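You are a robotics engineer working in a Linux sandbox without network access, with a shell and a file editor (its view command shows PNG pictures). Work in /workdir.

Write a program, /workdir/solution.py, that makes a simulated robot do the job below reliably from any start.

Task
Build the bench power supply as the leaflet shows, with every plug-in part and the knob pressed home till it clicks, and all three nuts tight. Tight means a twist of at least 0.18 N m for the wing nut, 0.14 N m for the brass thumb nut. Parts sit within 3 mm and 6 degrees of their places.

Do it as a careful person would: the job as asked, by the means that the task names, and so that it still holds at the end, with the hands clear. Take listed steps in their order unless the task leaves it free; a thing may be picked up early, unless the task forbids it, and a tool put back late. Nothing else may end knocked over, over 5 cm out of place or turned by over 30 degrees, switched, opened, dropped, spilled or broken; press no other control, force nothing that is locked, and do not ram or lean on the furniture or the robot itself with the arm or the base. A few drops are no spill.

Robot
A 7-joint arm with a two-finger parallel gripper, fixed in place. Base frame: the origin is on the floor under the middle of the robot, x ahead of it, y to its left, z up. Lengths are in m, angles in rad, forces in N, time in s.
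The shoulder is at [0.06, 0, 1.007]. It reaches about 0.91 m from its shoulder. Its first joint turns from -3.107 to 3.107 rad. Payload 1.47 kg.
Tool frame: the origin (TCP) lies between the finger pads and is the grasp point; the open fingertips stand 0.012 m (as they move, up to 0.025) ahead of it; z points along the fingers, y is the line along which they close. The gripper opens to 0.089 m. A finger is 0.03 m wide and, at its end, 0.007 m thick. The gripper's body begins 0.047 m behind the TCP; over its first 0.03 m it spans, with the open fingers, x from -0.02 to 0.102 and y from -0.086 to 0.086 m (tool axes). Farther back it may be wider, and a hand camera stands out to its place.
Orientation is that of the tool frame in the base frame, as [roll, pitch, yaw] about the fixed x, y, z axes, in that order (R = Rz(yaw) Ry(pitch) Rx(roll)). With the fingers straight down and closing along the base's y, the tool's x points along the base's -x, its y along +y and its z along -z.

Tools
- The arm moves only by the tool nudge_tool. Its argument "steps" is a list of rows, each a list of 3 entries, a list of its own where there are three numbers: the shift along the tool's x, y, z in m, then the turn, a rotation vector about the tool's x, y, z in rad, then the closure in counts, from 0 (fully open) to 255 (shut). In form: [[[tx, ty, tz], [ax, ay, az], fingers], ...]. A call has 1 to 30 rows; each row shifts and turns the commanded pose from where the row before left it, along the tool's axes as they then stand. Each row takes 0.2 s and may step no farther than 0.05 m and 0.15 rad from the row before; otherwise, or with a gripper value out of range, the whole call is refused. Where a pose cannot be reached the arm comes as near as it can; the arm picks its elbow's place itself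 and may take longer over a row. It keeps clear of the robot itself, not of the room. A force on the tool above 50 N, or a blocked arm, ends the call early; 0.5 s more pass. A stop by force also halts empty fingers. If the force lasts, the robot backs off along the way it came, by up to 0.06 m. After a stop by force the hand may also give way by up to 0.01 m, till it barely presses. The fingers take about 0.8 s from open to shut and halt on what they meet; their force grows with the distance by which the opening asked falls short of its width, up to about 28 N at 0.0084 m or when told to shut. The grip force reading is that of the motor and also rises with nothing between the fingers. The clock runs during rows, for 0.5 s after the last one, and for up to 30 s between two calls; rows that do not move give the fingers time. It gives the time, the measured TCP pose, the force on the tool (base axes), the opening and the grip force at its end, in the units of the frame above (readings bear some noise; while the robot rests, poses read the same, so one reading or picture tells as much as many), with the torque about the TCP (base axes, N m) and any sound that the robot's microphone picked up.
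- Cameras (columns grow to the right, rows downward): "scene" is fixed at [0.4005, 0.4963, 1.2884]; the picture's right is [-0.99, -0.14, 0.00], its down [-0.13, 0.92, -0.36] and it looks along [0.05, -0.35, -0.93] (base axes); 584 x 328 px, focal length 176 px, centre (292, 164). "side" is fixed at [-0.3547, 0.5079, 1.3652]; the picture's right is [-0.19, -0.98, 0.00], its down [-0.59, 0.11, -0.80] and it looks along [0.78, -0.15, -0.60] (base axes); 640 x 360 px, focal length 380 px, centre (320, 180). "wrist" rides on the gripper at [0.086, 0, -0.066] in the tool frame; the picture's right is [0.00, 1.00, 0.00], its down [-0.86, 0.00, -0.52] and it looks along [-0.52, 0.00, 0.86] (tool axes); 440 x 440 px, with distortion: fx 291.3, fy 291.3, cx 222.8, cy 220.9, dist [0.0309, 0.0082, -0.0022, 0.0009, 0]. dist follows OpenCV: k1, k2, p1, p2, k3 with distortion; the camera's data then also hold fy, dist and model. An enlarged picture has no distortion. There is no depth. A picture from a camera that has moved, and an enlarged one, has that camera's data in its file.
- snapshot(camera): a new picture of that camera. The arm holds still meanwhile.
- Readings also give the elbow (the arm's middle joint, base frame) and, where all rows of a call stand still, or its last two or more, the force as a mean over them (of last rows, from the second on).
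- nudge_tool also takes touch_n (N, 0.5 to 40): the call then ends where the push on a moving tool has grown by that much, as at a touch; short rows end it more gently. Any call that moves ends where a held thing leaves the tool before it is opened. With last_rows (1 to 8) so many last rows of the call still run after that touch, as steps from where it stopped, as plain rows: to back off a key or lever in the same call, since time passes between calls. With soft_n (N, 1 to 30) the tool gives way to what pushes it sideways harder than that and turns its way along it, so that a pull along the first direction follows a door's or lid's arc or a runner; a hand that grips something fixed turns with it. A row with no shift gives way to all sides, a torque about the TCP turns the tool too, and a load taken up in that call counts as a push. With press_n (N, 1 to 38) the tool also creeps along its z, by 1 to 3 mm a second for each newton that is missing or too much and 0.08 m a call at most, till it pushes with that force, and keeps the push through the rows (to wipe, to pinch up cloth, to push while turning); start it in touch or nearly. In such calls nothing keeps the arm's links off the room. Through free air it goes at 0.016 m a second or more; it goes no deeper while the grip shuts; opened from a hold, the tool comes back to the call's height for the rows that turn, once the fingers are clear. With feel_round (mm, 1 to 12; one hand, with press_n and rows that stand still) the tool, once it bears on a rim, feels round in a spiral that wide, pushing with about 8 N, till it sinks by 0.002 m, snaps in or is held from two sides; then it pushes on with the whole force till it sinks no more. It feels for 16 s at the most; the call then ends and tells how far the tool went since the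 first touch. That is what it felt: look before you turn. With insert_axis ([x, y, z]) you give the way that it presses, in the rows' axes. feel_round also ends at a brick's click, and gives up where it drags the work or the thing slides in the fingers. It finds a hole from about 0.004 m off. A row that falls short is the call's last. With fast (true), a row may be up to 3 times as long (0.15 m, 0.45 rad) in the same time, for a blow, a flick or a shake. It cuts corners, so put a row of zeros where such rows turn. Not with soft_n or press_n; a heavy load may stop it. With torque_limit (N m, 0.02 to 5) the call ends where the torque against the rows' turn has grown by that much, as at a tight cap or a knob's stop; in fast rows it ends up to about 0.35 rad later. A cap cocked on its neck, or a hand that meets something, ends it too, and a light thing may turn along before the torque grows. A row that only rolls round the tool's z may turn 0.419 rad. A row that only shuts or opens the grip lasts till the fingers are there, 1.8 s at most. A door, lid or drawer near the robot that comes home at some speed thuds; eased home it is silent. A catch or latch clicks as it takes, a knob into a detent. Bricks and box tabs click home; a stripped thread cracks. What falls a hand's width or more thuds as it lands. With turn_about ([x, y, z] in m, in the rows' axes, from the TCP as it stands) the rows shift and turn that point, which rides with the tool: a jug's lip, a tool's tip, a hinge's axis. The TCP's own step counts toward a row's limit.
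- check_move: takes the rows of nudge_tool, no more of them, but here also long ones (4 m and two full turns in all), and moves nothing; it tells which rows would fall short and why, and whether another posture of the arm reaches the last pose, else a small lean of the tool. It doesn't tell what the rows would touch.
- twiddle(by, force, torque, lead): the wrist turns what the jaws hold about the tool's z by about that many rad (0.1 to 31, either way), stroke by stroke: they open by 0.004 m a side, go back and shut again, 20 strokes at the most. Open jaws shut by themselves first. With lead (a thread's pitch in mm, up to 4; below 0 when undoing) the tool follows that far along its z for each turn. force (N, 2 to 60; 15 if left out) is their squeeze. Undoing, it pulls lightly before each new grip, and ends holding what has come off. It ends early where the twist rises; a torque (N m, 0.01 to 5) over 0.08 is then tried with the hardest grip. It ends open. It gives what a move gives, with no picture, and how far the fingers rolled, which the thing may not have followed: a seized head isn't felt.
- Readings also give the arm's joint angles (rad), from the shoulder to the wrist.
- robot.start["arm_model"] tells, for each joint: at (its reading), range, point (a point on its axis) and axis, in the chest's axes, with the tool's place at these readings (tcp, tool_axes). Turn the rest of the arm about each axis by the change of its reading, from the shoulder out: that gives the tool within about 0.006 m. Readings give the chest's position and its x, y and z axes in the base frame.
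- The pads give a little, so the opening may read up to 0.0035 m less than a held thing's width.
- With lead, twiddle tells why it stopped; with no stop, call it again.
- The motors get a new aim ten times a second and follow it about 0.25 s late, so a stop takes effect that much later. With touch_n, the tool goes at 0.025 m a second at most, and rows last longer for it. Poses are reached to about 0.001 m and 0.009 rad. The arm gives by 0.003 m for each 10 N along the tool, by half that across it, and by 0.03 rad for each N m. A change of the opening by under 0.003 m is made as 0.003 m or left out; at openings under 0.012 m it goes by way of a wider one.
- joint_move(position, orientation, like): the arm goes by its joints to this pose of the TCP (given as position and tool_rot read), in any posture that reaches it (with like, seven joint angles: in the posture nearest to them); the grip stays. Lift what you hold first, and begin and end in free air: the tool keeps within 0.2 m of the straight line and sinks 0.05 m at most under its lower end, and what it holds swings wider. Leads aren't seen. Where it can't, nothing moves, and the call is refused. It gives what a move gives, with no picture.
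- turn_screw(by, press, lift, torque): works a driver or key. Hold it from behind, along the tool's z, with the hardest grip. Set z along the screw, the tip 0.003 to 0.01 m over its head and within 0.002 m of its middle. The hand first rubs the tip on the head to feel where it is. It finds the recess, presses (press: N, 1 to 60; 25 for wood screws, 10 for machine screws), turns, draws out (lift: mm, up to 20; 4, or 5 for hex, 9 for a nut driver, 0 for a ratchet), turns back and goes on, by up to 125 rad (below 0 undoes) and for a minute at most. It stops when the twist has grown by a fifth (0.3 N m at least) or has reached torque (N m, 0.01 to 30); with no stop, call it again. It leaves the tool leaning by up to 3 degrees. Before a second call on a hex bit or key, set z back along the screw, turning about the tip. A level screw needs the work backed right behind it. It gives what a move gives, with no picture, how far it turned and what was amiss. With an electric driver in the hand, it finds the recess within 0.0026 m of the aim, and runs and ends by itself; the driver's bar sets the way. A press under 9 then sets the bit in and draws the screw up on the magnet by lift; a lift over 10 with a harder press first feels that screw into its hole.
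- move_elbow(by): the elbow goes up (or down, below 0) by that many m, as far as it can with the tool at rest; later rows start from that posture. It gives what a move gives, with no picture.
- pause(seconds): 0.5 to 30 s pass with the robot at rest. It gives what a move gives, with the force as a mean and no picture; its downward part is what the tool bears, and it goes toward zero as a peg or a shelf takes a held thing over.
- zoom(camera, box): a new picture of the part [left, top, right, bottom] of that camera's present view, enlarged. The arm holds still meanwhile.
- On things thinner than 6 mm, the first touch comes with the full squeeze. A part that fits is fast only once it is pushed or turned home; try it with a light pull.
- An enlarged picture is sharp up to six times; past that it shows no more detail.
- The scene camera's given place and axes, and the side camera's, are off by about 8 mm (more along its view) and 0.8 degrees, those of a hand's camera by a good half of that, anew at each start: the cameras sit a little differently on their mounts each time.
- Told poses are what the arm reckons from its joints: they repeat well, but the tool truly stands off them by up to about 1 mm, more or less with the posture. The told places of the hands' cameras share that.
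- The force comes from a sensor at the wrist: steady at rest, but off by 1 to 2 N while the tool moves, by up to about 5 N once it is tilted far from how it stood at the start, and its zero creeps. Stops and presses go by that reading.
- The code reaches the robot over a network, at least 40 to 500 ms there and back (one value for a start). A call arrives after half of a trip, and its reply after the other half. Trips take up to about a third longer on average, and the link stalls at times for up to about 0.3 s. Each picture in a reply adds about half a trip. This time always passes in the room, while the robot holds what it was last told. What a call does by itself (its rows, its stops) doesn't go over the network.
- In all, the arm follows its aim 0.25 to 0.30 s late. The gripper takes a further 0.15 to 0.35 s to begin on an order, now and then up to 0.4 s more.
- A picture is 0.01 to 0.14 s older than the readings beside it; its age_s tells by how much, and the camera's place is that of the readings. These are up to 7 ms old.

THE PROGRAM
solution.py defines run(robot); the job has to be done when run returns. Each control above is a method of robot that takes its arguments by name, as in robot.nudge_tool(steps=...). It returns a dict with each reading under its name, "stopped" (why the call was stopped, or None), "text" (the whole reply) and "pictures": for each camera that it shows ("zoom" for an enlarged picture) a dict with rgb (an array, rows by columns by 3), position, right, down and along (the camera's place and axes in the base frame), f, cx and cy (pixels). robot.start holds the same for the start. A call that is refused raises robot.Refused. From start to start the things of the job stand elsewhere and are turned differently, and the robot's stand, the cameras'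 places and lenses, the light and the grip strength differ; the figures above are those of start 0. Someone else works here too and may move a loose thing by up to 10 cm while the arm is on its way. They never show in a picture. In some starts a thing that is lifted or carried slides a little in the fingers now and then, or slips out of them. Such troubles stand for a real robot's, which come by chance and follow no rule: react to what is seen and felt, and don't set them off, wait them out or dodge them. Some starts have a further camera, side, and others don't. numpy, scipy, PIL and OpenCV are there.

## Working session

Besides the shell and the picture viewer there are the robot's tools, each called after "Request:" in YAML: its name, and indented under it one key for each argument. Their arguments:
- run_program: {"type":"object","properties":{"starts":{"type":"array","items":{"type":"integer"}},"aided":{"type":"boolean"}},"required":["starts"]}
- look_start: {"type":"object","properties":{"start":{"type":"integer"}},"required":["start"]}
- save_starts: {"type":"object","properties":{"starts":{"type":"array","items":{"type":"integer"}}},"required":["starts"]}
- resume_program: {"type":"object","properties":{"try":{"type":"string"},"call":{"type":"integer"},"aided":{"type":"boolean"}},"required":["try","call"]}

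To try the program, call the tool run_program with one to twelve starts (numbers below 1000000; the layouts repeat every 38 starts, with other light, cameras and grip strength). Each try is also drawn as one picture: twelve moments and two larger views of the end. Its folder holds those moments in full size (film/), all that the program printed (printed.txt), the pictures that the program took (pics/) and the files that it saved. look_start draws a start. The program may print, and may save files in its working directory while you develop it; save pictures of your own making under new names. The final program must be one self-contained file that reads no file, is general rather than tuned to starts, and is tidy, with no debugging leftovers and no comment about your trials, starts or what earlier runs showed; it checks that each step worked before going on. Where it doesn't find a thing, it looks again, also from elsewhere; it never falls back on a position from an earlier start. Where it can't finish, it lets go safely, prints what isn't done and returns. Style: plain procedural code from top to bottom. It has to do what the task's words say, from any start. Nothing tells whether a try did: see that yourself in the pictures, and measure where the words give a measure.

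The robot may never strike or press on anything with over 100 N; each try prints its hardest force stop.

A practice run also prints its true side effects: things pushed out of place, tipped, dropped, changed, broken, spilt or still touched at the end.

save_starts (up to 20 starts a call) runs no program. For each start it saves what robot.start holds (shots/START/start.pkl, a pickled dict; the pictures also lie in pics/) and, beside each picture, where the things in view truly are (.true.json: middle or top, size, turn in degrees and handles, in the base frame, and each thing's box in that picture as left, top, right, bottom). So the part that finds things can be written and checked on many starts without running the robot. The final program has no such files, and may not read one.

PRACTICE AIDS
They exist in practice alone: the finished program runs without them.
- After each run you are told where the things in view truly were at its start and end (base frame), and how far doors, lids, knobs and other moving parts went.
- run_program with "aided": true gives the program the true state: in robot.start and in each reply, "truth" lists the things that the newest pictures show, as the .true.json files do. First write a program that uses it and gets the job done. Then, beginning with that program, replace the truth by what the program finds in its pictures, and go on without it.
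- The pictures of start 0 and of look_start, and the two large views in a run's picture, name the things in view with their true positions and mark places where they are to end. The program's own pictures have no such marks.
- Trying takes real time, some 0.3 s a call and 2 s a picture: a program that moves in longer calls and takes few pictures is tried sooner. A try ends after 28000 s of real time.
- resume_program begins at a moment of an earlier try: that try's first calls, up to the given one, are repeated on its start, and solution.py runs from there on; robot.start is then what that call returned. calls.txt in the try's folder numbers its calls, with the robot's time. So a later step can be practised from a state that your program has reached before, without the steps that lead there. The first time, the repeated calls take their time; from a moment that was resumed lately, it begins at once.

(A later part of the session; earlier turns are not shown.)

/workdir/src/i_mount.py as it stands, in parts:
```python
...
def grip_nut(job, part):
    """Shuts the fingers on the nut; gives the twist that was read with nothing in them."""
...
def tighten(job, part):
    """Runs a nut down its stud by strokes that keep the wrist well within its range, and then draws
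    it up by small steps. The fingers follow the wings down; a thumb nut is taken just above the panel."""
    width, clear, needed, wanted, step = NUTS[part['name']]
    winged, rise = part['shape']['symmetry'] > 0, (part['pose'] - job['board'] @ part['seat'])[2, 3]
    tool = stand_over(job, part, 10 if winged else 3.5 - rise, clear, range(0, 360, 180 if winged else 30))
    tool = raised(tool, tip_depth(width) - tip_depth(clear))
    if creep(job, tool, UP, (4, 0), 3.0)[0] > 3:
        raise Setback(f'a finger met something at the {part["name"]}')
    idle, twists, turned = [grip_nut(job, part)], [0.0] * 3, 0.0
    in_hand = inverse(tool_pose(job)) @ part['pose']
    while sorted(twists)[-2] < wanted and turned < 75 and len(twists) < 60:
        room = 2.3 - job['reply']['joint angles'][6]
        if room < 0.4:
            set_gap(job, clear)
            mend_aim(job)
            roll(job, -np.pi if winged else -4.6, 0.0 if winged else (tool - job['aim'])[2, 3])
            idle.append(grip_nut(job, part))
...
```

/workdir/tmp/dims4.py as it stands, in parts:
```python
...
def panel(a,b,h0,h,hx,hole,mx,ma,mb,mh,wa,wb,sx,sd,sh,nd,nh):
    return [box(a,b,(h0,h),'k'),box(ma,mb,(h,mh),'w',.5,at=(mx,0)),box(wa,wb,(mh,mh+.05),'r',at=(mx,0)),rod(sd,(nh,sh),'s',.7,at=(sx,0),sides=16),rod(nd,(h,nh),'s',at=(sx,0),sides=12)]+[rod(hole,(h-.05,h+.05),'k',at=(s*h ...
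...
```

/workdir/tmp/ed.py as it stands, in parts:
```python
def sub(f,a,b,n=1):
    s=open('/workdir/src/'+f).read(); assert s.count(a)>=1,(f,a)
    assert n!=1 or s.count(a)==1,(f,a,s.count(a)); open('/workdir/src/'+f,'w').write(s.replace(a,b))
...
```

```bash
cd /workdir; cat src/e_arm.py src/g_plan.py
```

```text
# ---------------------------------------------------------------- the arm

class Setback(Exception):
    """A step did not work; the message says what was seen or felt."""


class NoWay(Setback):
    """The arm cannot get to a pose."""


def arm_model(start):
    model, chest = start['arm_model'], np.array(start['chest position'])
    return dict(at=np.array(model['at']), range=np.array(model['range']),
                points=(np.array(model['point']) + chest) * 1000, axes=unit(model['axis']),
                tool=told_pose(start))


def told_pose(reply):
    return frame(np.array(reply['position']) * 1000,
                 Rotation.from_euler('xyz', reply['tool_rot']).as_matrix())


def tool_pose(job):
    return inverse(job['bench']) @ job['tool']


def shoulder(job):
    return apply(inverse(job['bench']), job['arm']['points'][0])


def forward(job, angles):
    """The tool's pose and each joint's point and axis, in the bench frame."""
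    arm, pose = job['arm'], inverse(job['bench'])
    turns = Rotation.from_rotvec(arm['axes'] * (angles - arm['at'])[:, None]).as_matrix()
    points, axes = np.zeros((7, 3)), np.zeros((7, 3))
    for i, (point, rotation) in enumerate(zip(arm['points'], turns)):
        points[i], axes[i] = apply(pose, point), pose[:3, :3] @ arm['axes'][i]
        pose = pose @ frame(point - rotation @ point, rotation)
    return pose @ arm['tool'], points, axes


def posture(job, pose, spare=0.15, fold=3.14):
    """Joint angles for the pose with the elbow up and clear of the room, or None. The elbow folds
    no further than this, and keeps some angle to spare when stretched, as does the last joint."""
    x, y = apply(job['bench'], pose[:3, 3] - 250 * pose[:3, 2])[:2] - job['arm']['points'][0, :2]
    angles = np.array([np.arctan2(y, x), 0.0, 0.0, 1.7, 0.0, 1.2, 0.0])
    low, high = job['arm']['range'].T + [[0.08], [-0.08]]
    low[[3, 4, 6]], high[[3, 4, 6]] = (0.35 + spare, -2.2, -9), (fold, 2.2, 9)
    now = forward(job, angles)[0]
    relative = now[:3, :3].T @ swing(pose[:3, 2], now[:3, 2]) @ pose[:3, :3]
    angles[6] = np.arctan2(relative[1, 0], relative[0, 0])
    for _ in range(30):
        now, points, axes = forward(job, angles)
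        error = np.r_[(pose - now)[:3, 3] / 300, rotation_vector(pose[:3, :3] @ now[:3, :3].T)]
        if np.linalg.norm(error) < 1e-3:
            angles[6] = (angles[6] + np.pi) % (2 * np.pi) - np.pi
            links = np.vstack([np.linspace(points[3], points[5], 6), points[6]])
            clear = (links[:, 2] - 60 > height_at(job['skyline'], links)).all()
            return angles if clear and abs(angles[6]) < 2.93 - spare else None
        slopes = np.vstack([np.cross(axes, now[:3, 3] - points).T / 300, axes.T]) * [1, 1, 0.3, 1, 1, 1, 1]
        step = slopes.T @ np.linalg.solve(slopes @ slopes.T + 3e-4 * np.eye(6), error)
        step[2] *= 0.3
        angles = np.clip(angles + step * min(1.0, 0.5 / np.abs(step).max()), low, high)
    return None


def counts(gap):
    return int(np.clip(round(255 * (1 - gap / OPEN)), 0, 255))


def rows_through(job, poses, stride, sweep=0.14):
    rows, last = [], job['aim']
    for pose in poses:
        shift, spin = (pose - last)[:3, 3], rotation_vector(last[:3, :3].T @ pose[:3, :3])
        count = int(max(np.linalg.norm(shift) / stride, np.linalg.norm(spin) / sweep)) + 1
        for k in range(count):
            axes = last[:3, :3] @ Rotation.from_rotvec(spin * k / count).as_matrix()
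            rows.append([(axes.T @ shift / count / 1000).tolist(), (spin / count).tolist(),
                         counts(job['gap'])])
        last = pose
    return rows


def listen(job, reply):
    """Takes in the readings, counts the clicks, and notices if the held part has left the fingers."""
    part = job['held']
    job.update(reply=reply, tool=shifted(told_pose(reply), job['offset']))
    job['clicks'] += any(line.startswith('heard') and ('snap' in line or 'click' in line)
                         for line in reply['text'].splitlines())
    if part and ('left the tool' in (reply['stopped'] or '')
                 or reply['finger_gap'] * 1000 < job['move']['width'] / 2):
        lose(part, apply(tool_pose(job) @ job['in_hand'], part['shape']['middle']))
        job.update(held=None, aim=tool_pose(job))
        raise Setback(f'the {part["name"]} slipped out of the fingers')


def nudge(job, rows, **options):
    """Runs the rows and keeps track of the commanded pose; gives the reason for a stop, or None."""
    for first in range(0, len(rows), 30):
        start = job['aim']
        listen(job, job['robot'].nudge_tool(steps=rows[first:first + 30], **options))
        for shift, spin, _ in rows[first:first + 30]:
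            job['aim'] = job['aim'] @ twist(np.r_[np.multiply(shift, 1000), spin])
        if job['reply']['stopped'] or 'press_n' in options:
            way = UP if 'press_n' in options else unit((inverse(start) @ job['aim'])[:3, 3])
            way = job['aim'][:3, :3] @ options.get('insert_axis', way)
            job['aim'] = shifted(job['aim'], way * ((tool_pose(job) - job['aim'])[:3, 3] @ way))
            mend_aim(job, 0.0 if 'now the measured' in (job['reply']['stopped'] or '') else 2.0)
            return job['reply']['stopped']
    return None


def mend_aim(job, play=0.65):
    """The motors follow the aim in steps of 1 mm along the base's axes and of half a degree. Where
    the tool is further from the aim than that explains, the aim is brought nearer to it."""
    axes, error = job['bench'][:3, :3], inverse(job['aim']) @ tool_pose(job)
    shift, spin = axes @ (tool_pose(job) - job['aim'])[:3, 3], rotation_vector(error)
    shift = np.where(np.abs(shift) > play, shift - 0.4 * play * np.sign(shift), 0)
    spin *= max(0, 1 - 0.005 / np.linalg.norm(spin)) if np.linalg.norm(spin) > 0.0075 else 0
    job['aim'] = shifted(job['aim'], shift @ axes) @ twist(np.r_[0, 0, 0, spin])


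def still(job, count=1):
    return [[[0, 0, 0], [0, 0, 0], counts(job['gap'])]] * count


def travel(job, *poses, stride=40.0):
    """Straight moves through free air, which have to arrive."""
    stopped = nudge(job, rows_through(job, poses, stride) + still(job))
    if stopped:
        raise Setback(f'the move was stopped: {stopped}')
    mend_aim(job, 1.2)
    if np.linalg.norm((tool_pose(job) - poses[-1])[:3, 3]) > 12:
        raise Setback('the arm fell short of its aim')


def set_gap(job, gap):
    """Opens or shuts the fingers; gives the opening that they come to."""
    job['gap'] = gap
    nudge(job, still(job, 2))
    return job['reply']['finger_gap'] * 1000


def swing_to(job, pose, angles):
    """A move by the joints, high over the bench; gives whether the arm found a way."""
    told = shifted(job['bench'] @ pose, -job['offset'])
    try:
        reply = job['robot'].joint_move(
            position=(told[:3, 3] / 1000).tolist(), like=angles.tolist(),
            orientation=Rotation.from_matrix(told[:3, :3]).as_euler('xyz').tolist())
    except job['robot'].Refused:
        debug('REFUSED', angles, job['reply']['joint angles'])
        return False
    listen(job, reply)
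    job['aim'] = tool_pose(job) if reply['stopped'] else pose
    if reply['stopped']:
        raise Setback(f'the move was stopped: {reply["stopped"]}')
    return True


def hand_points(job):
    gap = job['reply']['finger_gap'] * 1000
    points = [finger_points(gap, gap), BODY_POINTS]
    if job['held']:
        points.append(apply(job['in_hand'], job['held']['shape']['edges'][::4, :3]))
    return np.vstack(points)


def ways_to(job, goal, angles):
    """Tool poses from here to the goal: as the joints swing, in a straight line, and densely on that line."""
    start, now = job['aim'], np.array(job['reply']['joint angles'])
    count = int(max(np.linalg.norm((goal - start)[:2, 3]) / 36, np.abs(angles - now).sum() / 0.3,
                    np.abs(angles - now).max() / 0.13)) + 2
    arc = np.array([forward(job, between)[0] for between in np.linspace(now, angles, count)])
    line = arc.copy()
    line[:, :3, 3] = np.linspace(start[:3, 3], goal[:3, 3], count)
    line[0], line[-1] = start, goal
    return arc, line, np.array([shifted(a, (b - a)[:3, 3] * share)
                                for a, b in zip(line, line[1:]) for share in (0, 0.33, 0.67, 1)])


def glide(job, goal, angles, maps):
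    """Goes to the pose on a straight, low line, if the arm can; gives whether it did."""
    _, line, dense = ways_to(job, goal, angles)
    room = headroom(maps[9.0], dense, hand_points(job))
    if room.min() < 10:
        line[:, 2, 3] = (dense[:, 2, 3] + 14 - room).max()
    line[1:-1, 2, 3] = np.maximum(line[1:-1, 2, 3], line[[0, -1], 2, 3].min())
    rows = rows_through(job, line[::-1][::len(line) // 14 + 1][::-1], 1000.0, 3.0)
    if 'would fall short' in job['robot'].check_move(steps=rows):
        return False
    for leg in ([line[0]], line[1:], [goal]):
        if len(leg) > 1 or abs((leg[0] - job['aim'])[2, 3]) > 1:
            travel(job, *leg)
    return True


def go(job, goal, maps):
    """Up, across and down to a pose. A load is carried low if it can be. Where the arm finds no
    way by its joints, it swings part of the way and does the rest in a line."""
    angles, now = posture(job, goal, 0.0), np.array(job['reply']['joint angles'])
    if angles is None:
        raise NoWay('the pose is out of reach')
    if (job['held'] or np.abs(angles - now).max() < 0.25) and glide(job, goal, angles, maps):
        return
    arc, _, dense = ways_to(job, goal, angles)
    lift = max(0.0, 45 - headroom(maps[9.0], np.concatenate([arc, dense]), hand_points(job)).min())
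    if lift > 0:
        travel(job, raised(job['aim'], lift))
    if swing_to(job, raised(goal, lift), angles):
        return travel(job, goal) if lift > 0 else None
    for share in (0.8, 0.5):
        part_way = now + (angles - now) * share
        if swing_to(job, raised(forward(job, part_way)[0], lift), part_way):
            break
    if not glide(job, goal, angles, maps):
        raise NoWay('the arm finds no way to the pose')


# ---------------------------------------------------------------- choosing a move
# A move is one grasp that takes a part from where it is to a goal; risks add up, 0.1 is small.

STRAIGHT, SLIGHT, STEEP = (0,), (-28, -14, 14, 28), (-60, -52, -45, -37, -30, 30, 37, 45, 52, 60)
SLACKS, SLACK_RISKS = np.array([3.5, 1.8, 0.9]), np.array([0.0, 0.06, 0.4])
STRAINS = np.array([0.2, 0.25, 0.15, 0.3])
HOVER = 95.0
DOWN = turn((0, 1, 0), 180)


def spun(shape, pose):
    """The poses, turned about the part's axis, that are as good as this one."""
    step = 15 if shape['spins'] else 360 // shape['symmetry']
    return [pose @ frame(axes=turn(UP, angle)) for angle in range(0, 360, step)]


def rest_of(part):
    """The axis of the part that points up, and the like poses of the part that have it so."""
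    shape, pose = part['shape'], part['pose']
    flip = frame(shape['middle'], turn((0, 1, 0), 180)) @ frame(-shape['middle'])
    if shape['reversible'] and pose[2, 2] < 0:
        pose = pose @ flip
    if shape['spins'] and abs(pose[2, 2]) < 0.7:
        pose = pose @ frame(axes=turn(UP, -np.degrees(np.arctan2(pose[2, 0], pose[2, 1]))))
    side = np.abs(pose[2, :3]).argmax()
    up = np.eye(3)[side] * np.sign(pose[2, side])
    if side == 2:
        return up, spun(shape, pose) if shape['symmetry'] == 0 else [pose]
    return up, [pose, pose @ flip] if shape['reversible'] else [pose]


def grasps(shape, up, leans):
    """For each orientation of the hand: the width, tool poses in the part's frame, their risks."""
    for number, (axis, width, low, high, breadth, *at) in enumerate(shape['grips']):
        closing = np.eye(3)['xyz'.index(axis)]
        centre = np.r_[at or (0, 0), (low + high) / 2]
        extent = np.array([breadth, breadth, (high - low) / 2]) * (1 - closing)
        face = lattice(*[np.linspace(-e, e, 25)[1::2] if e else [0] for e in extent])
        size = 2 * np.linalg.norm(extent)
        for lean in leans if abs(closing @ up) < 0.5 else ():
            ahead = turn(closing, lean) @ -up
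            for side in (closing,) if abs(up[2]) and not shape['symmetry'] else (closing, -closing):
                axes = np.array([np.cross(side, ahead), side, ahead]).T
                local, reach = face @ axes, np.abs(ahead) @ extent
                tips = lattice(np.arange(-18, 19, 3), [0], np.arange(-reach, reach + 4, 1 + reach / 20))
                inset = np.minimum(14.5 - np.abs(local[:, 0] - tips[:, :1]), tips[:, 2:] - 1 - local[:, 2])
                hold = size * np.clip(inset / 1.5, 0, 1).mean(1) ** (1 / np.count_nonzero(extent))
                slipping = np.exp(-hold / min(4.5, size / 4))
                risks = slipping + 0.01 * min(number ** 3, 10) + (2e-4 if lean in STEEP else 1e-3) * tips[:, 0] ** 2
                places = tips - UP * tip_depth(width)
                body = (shape['edges'][:, :3] - centre) @ axes
                wide = body[np.abs(body[:, 1]) > width / 2 + 1.5]
                clear = ((np.abs(wide[:, 0] - tips[:, :1]) > 15) | (wide[:, 2] > tips[:, 2:] - 0.5)).all(1)
                clear &= body[:, 2].min() - places[:, 2] > -42
                good = clear & (risks < 0.4) & (np.abs(slipping - np.roll(slipping, 1)) > 5e-4)
                if good.any():
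                    yield width, np.array([frame(centre + axes @ p, axes) for p in places[good]]), risks[good]


def crowding(maps, poses, width, slack):
    """The risk, at each tool pose, that the hand meets something."""
    fingers, shape, poses = finger_points(width, width + 2 * slack), poses.shape[:-2], poses.reshape(-1, 4, 4)
    room = headroom(maps[MARGINS[0]], poses, fingers[fingers[:, 2] > fingers[:, 2].max() - 0.1][::3])
    room[room > 0] = headroom(maps[9.0], poses[room > 0], BODY_POINTS) - 5
    room[room > 0] = headroom(maps[MARGINS[0]], poses[room > 0], fingers)
    free = room > 0
    if free.any():
        room[free] = np.max([np.minimum(m, 2 * headroom(maps[m], poses[free], fingers)) for m in MARGINS], 0)
    return np.where(room > 0.5, np.exp(-np.abs(room) / 0.8), np.inf).reshape(shape)


def strain(job, tool, known):
    """The risk that the arm does not get to the pose from above: with its elbow folded, or with
    its wrist nearly straight or turned far round. Known keeps the answers."""
    key = (*np.round(tool[:3, :3].ravel() * 20), *np.round(tool[:3, 3] / 25))
    if key not in known:
        postures = [posture(job, raised(tool, height), fold=3.1) for height in (0, 18, 50, HOVER)]
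        known[key] = np.inf
        if all(angles is not None for angles in postures):
            most, least = np.abs(postures).max(0), np.abs(postures).min(0)
            known[key] = np.maximum([most[2] - 0.5, most[3] - 2.6, most[4] - 1.5, 0.45 - least[5]], 0) @ STRAINS
    return known[key]


def moves_to(job, part, maps, goals, leans):
    """The moves to any of the goals (pose, risk, drop and purpose of each), reach aside."""
    shape, (up, starts) = part['shape'], rest_of(part)
    ends = np.array([raised(goal['pose'], goal['drop']) for goal in goals])
    normal = starts[0][:3, :3] @ up
    way_in = [frame(normal * (h + shape['dig'])) for h in ((0, 7, 15, 25) if normal[2] < 0.995 else (0,))]
    hand, options = tool_pose(job)[:3, :3], []
    for width, tools, risks in grasps(shape, up, leans):
        usable = np.flatnonzero(ends[:, 2, :3] @ tools[0][:3, 2] < -0.47)
        if len(usable) == 0:
            continue
        taking = np.array(starts)[:, None] @ tools
        first = np.array([np.max([crowding(maps, way @ taking, width, slack) for way in way_in], 0) + risk
                          for slack, risk in zip(SLACKS, SLACK_RISKS)])
        open_to = np.flatnonzero(np.isfinite(first).any((0, 1)))
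        if len(open_to):
            leaving = ends[usable, None] @ tools[open_to]
            last = np.array([crowding(maps, leaving, width, slack) + risk for slack, risk in zip(SLACKS, SLACK_RISKS[:2])])
            blind = headroom(maps[MARGINS[0]], taking[:, None, open_to], SIGHT_POINTS) < 0
            total = first.min(0)[:, None, open_to] + last.min(0) + risks[open_to] + 0.1 * blind
            for i, j in np.argwhere(np.isfinite(total).any(2)):
                k, goal = total[i, j].argmin(), goals[usable[j]]
                tool = taking[i, open_to[k]]
                turning = sum(3 - np.trace(tool[:3, :3].T @ other) for other in (hand, hand, leaving[j, k, :3, :3]))
                tried = sum(np.sum(pose[:3, :3] * axes) > 2.85
                            for axes in part['failed'] for pose in (tool, leaving[j, k]))
                options.append(dict(
                    goal, part=part, width=width, normal=normal, tool=tool, end=leaving[j, k],
                    pose=goal['pose'] @ inverse(starts[i]) @ part['pose'],
                    risk=total[i, j, k] + goal['risk'] + 0.002 * turning + 0.06 * (leans != STRAIGHT) + 0.05 * tried,
                    gaps=width + 2 * SLACKS[[first[:, i, open_to[k]].argmin(), last[:, j, k].argmin()]]))
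    return options


def free_spots(job, part, maps, count=4):
    """Places on the bare plate, clear of other things and handy for the arm, with their room."""
    heights = maps[MARGINS[0]]
    room = np.minimum(cv2.distanceTransform((heights < 0.5).astype('u1'), cv2.DIST_L2, 5),
                      2 * cv2.distanceTransform((heights > -0.5).astype('u1'), cv2.DIST_L2, 5))
    places = lattice(np.arange(-390, 390, 6), np.arange(-40, 260, 6), [0])
    room = height_at(room, places)
    reach = np.linalg.norm((places - shoulder(job))[:, :2], axis=1)
    worth = (np.minimum(room, 55) - 0.03 * np.linalg.norm(places - middle_of(part), axis=1)
             - 0.2 * np.maximum(np.abs(reach - 500) - 130, 0))
    spots = []
    for _ in range(count):
        best = worth.argmax()
        spots.append((places[best], room[best]))
        worth[np.linalg.norm(places - places[best], axis=1) < 70] = -np.inf
    return spots


def resting_goals(job, part, maps, rests, purpose, risk):
    """Goals on the bare plate, with the part turned by one of the rests."""
    shape, goals = part['shape'], []
    for rest in rests:
        points = (shape['corners'] - shape['middle']) @ rest.T
        radius, height = np.linalg.norm(points[:, :2], axis=1).max(), np.ptp(points[:, 2])
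        drops = (0.0, 3.0, 5.5) if height < 0.9 * 2 * radius else (0.0,)
        for place, room in free_spots(job, part, maps):
            outward = np.degrees(np.arctan2(*(place - shoulder(job))[1::-1]))
            goals += [dict(pose=frame(place - UP * points[:, 2].min(), turn(UP, outward + yaw) @ rest)
                           @ frame(-shape['middle']), drop=drop, purpose=purpose, name=(*place, yaw),
                           risk=risk + 0.01 * drop + np.exp((radius + 4 - room) / 5))
                      for yaw in range(0, 360, 45) for drop in drops if room > radius + 4]
    return goals


def holder_goals(part, maps):
    """Goals in the part's holders, where these are free."""
    shape = part['shape']
    return [dict(pose=pose, drop=drop, purpose='hold', risk=0.12 + 0.012 * drop)
            for x, y in shape['holders'] for pose in spun(shape, frame((x, y, 8))) for drop in (0.0, 2.0)
            if headroom(maps[3.0], pose, shape['body']) > -0.5]


def onward_goals(job, part, maps):
    """Goals that bring the part nearer to being mounted, each lot with the hand's leans for it."""
    shape, up = part['shape'], rest_of(part)[0]
    drops, lift = ((0.0,), part['entry']) if part['fixing'] == 'screw' else ((0.0, 2.0, 4.0), 0)
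    seats = [dict(pose=raised(pose, lift), drop=drop, purpose='mount', risk=0.012 * drop + 0.1 * (up[2] < 0.5))
             for pose in spun(shape, job['board'] @ part['seat']) for drop in drops]
    if up[2] > 0.5:
        return [(seats, STRAIGHT), (seats if part['fixing'] != 'screw' else [], SLIGHT)]
    if up[2] < -0.5:
        return [(resting_goals(job, part, maps, resting_turns(shape)[2:4], 'turn', 0.0), STEEP)]
    if shape['holders']:
        return [(seats + holder_goals(part, maps), STEEP)]
    return [(resting_goals(job, part, maps, [np.eye(3)], 'turn', 0.0), STEEP)]


def least_risky(job, part, maps, lots):
    """The best move to the goals; each lot is tried only if those before it gave no good one."""
    best, known = dict(risk=np.inf), {}
    for goals, leans in lots:
        if goals and best['risk'] > (0.4 if leans == STEEP else 0.17):
            for move in sorted(moves_to(job, part, maps, goals, leans), key=lambda m: m['risk']):
                for key in ('tool', 'end'):
                    if move['risk'] < best['risk'] - 0.01:
                        move['risk'] += strain(job, move[key], known)
                best = move if move['risk'] < best['risk'] - 0.01 else best
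    return best


def onward_move(job, part, maps):
    return least_risky(job, part, maps, onward_goals(job, part, maps))


def shifting_move(job, part, maps, tried=()):
    """The best move that puts the part on a free spot with the same side up."""
    goals = resting_goals(job, part, maps, [swing(rest_of(part)[0] + 1e-9, UP)], 'shift', 0.1 + 0.1 * part['shifts'])
    goals = [goal for goal in goals if goal['name'] not in tried]
    return least_risky(job, part, maps, [(goals, STRAIGHT), (goals, SLIGHT), (goals, STEEP)])


def dragging_move(job, part, maps):
    """A move that drags the part by its top, with the shut fingertips, to where it has more room."""
    points = apply(part['pose'], part['shape']['hull'])
    heights, foot = maps[MARGINS[0]], height_at(job['ground'], middle_of(part))
    room = cv2.distanceTransform((np.abs(heights - foot) < 0.5).astype('u1'), cv2.DIST_L2, 5)
    top = points[points[:, 2] > points[:, 2].max() - 1].mean(0) + UP * tip_depth(0)
    ways = [np.linspace(0, turn(UP, angle) @ (20, 0, 0), 6) for angle in range(0, 360, 20)]
    gains = [np.minimum(height_at(room, points + way[-1]), 20).mean()
             - np.minimum(height_at(room, points), 20).mean() for way in ways]
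    for i in np.argsort(gains)[::-1]:
        clear = headroom(heights, [frame(shift) for shift in ways[i][1:]], points).min() > -1.5
        for yaw in range(0, 360, 30) if clear and gains[i] > 2 else ():
            tools = np.array([frame(top + shift, turn(UP, yaw) @ DOWN) for shift in ways[i]])
            if crowding(maps, raised(tools, -1.0), 0.0, 0.5).max() < 0.5 and strain(job, tools[0], {}) < 1:
                return dict(part=part, purpose='drag', risk=0.8, tool=tools[0], end=tools[-1], normal=UP, width=0.0,
                            gaps=(0.0, 0.0), drop=0.0, pose=shifted(part['pose'], ways[i][-1]))
    return dict(risk=np.inf)


def own_move(job, part):
    """The best move of the part itself: onward, or else to a spot from where it can go onward."""
    maps = height_maps(job, part)
    best, tried = onward_move(job, part, maps), []
    while best['risk'] > 0.4 and len(tried) < 6:
        move = shifting_move(job, part, maps, tried)
        if move['risk'] >= best['risk']:
            break
        tried.append(move['name'])
        after = onward_move(job, dict(part, pose=move['pose']), maps)['risk']
        best = min(best, dict(move, risk=move['risk'] + max(after - 0.2, 0)), key=lambda m: m['risk'])
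    return best


def choose_move(job, part):
    """The next move for a part: its own, else one of a neighbour that clears its way, else a drag."""
    best = own_move(job, part)
    neighbours = sorted((p for p in others(job, part) if p['pose'] is not None and not p['placed']),
                        key=lambda p: np.linalg.norm(middle_of(p) - middle_of(part)) - p['shape']['radius'])
    for other in neighbours[:3]:
        move = shifting_move(job, other, height_maps(job, other)) if best['risk'] > 0.55 else best
        if move['risk'] < best['risk']:
            trial = dict(job, parts=[dict(p, pose=move['pose']) if p is other else p for p in job['parts']])
            best = min(best, dict(move, risk=move['risk'] + own_move(trial, part)['risk']), key=lambda m: m['risk'])
    if best['risk'] > 0.8:
        best = min(best, dragging_move(job, part, height_maps(job, part)), key=lambda m: m['risk'])
    if not np.isfinite(best['risk']):
        lose(part, middle_of(part))
        raise Setback('there is no room to take hold of it')
    return best
```

```bash
cd /workdir/tmp; python - <<'E'
from ed import *
sub('i_mount.py',"idle, twists, turned = [grip_nut(job, part)], [0.0] * 3, 0.0","idle, twists, turned = [grip_nut(job, part)], [0.0, 0.11], 0.0")
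sub('i_mount.py','''    """Runs a nut down its stud by strokes that keep the wrist well within its range, and then draws
    it up by small steps. The fingers follow the wings down; a thumb nut is taken just above the panel."""''','''    """Turns a nut by small steps at first and wherever it resists, and by long strokes while it runs
    freely. The fingers follow the wings down; a thumb nut is taken just above the panel."""''')
E
cd ..; ./build.sh z_dev; python -c "import solution"; rm -rf tmp/src_031; cp -r src tmp/src_031
```

```text
(no output)
```

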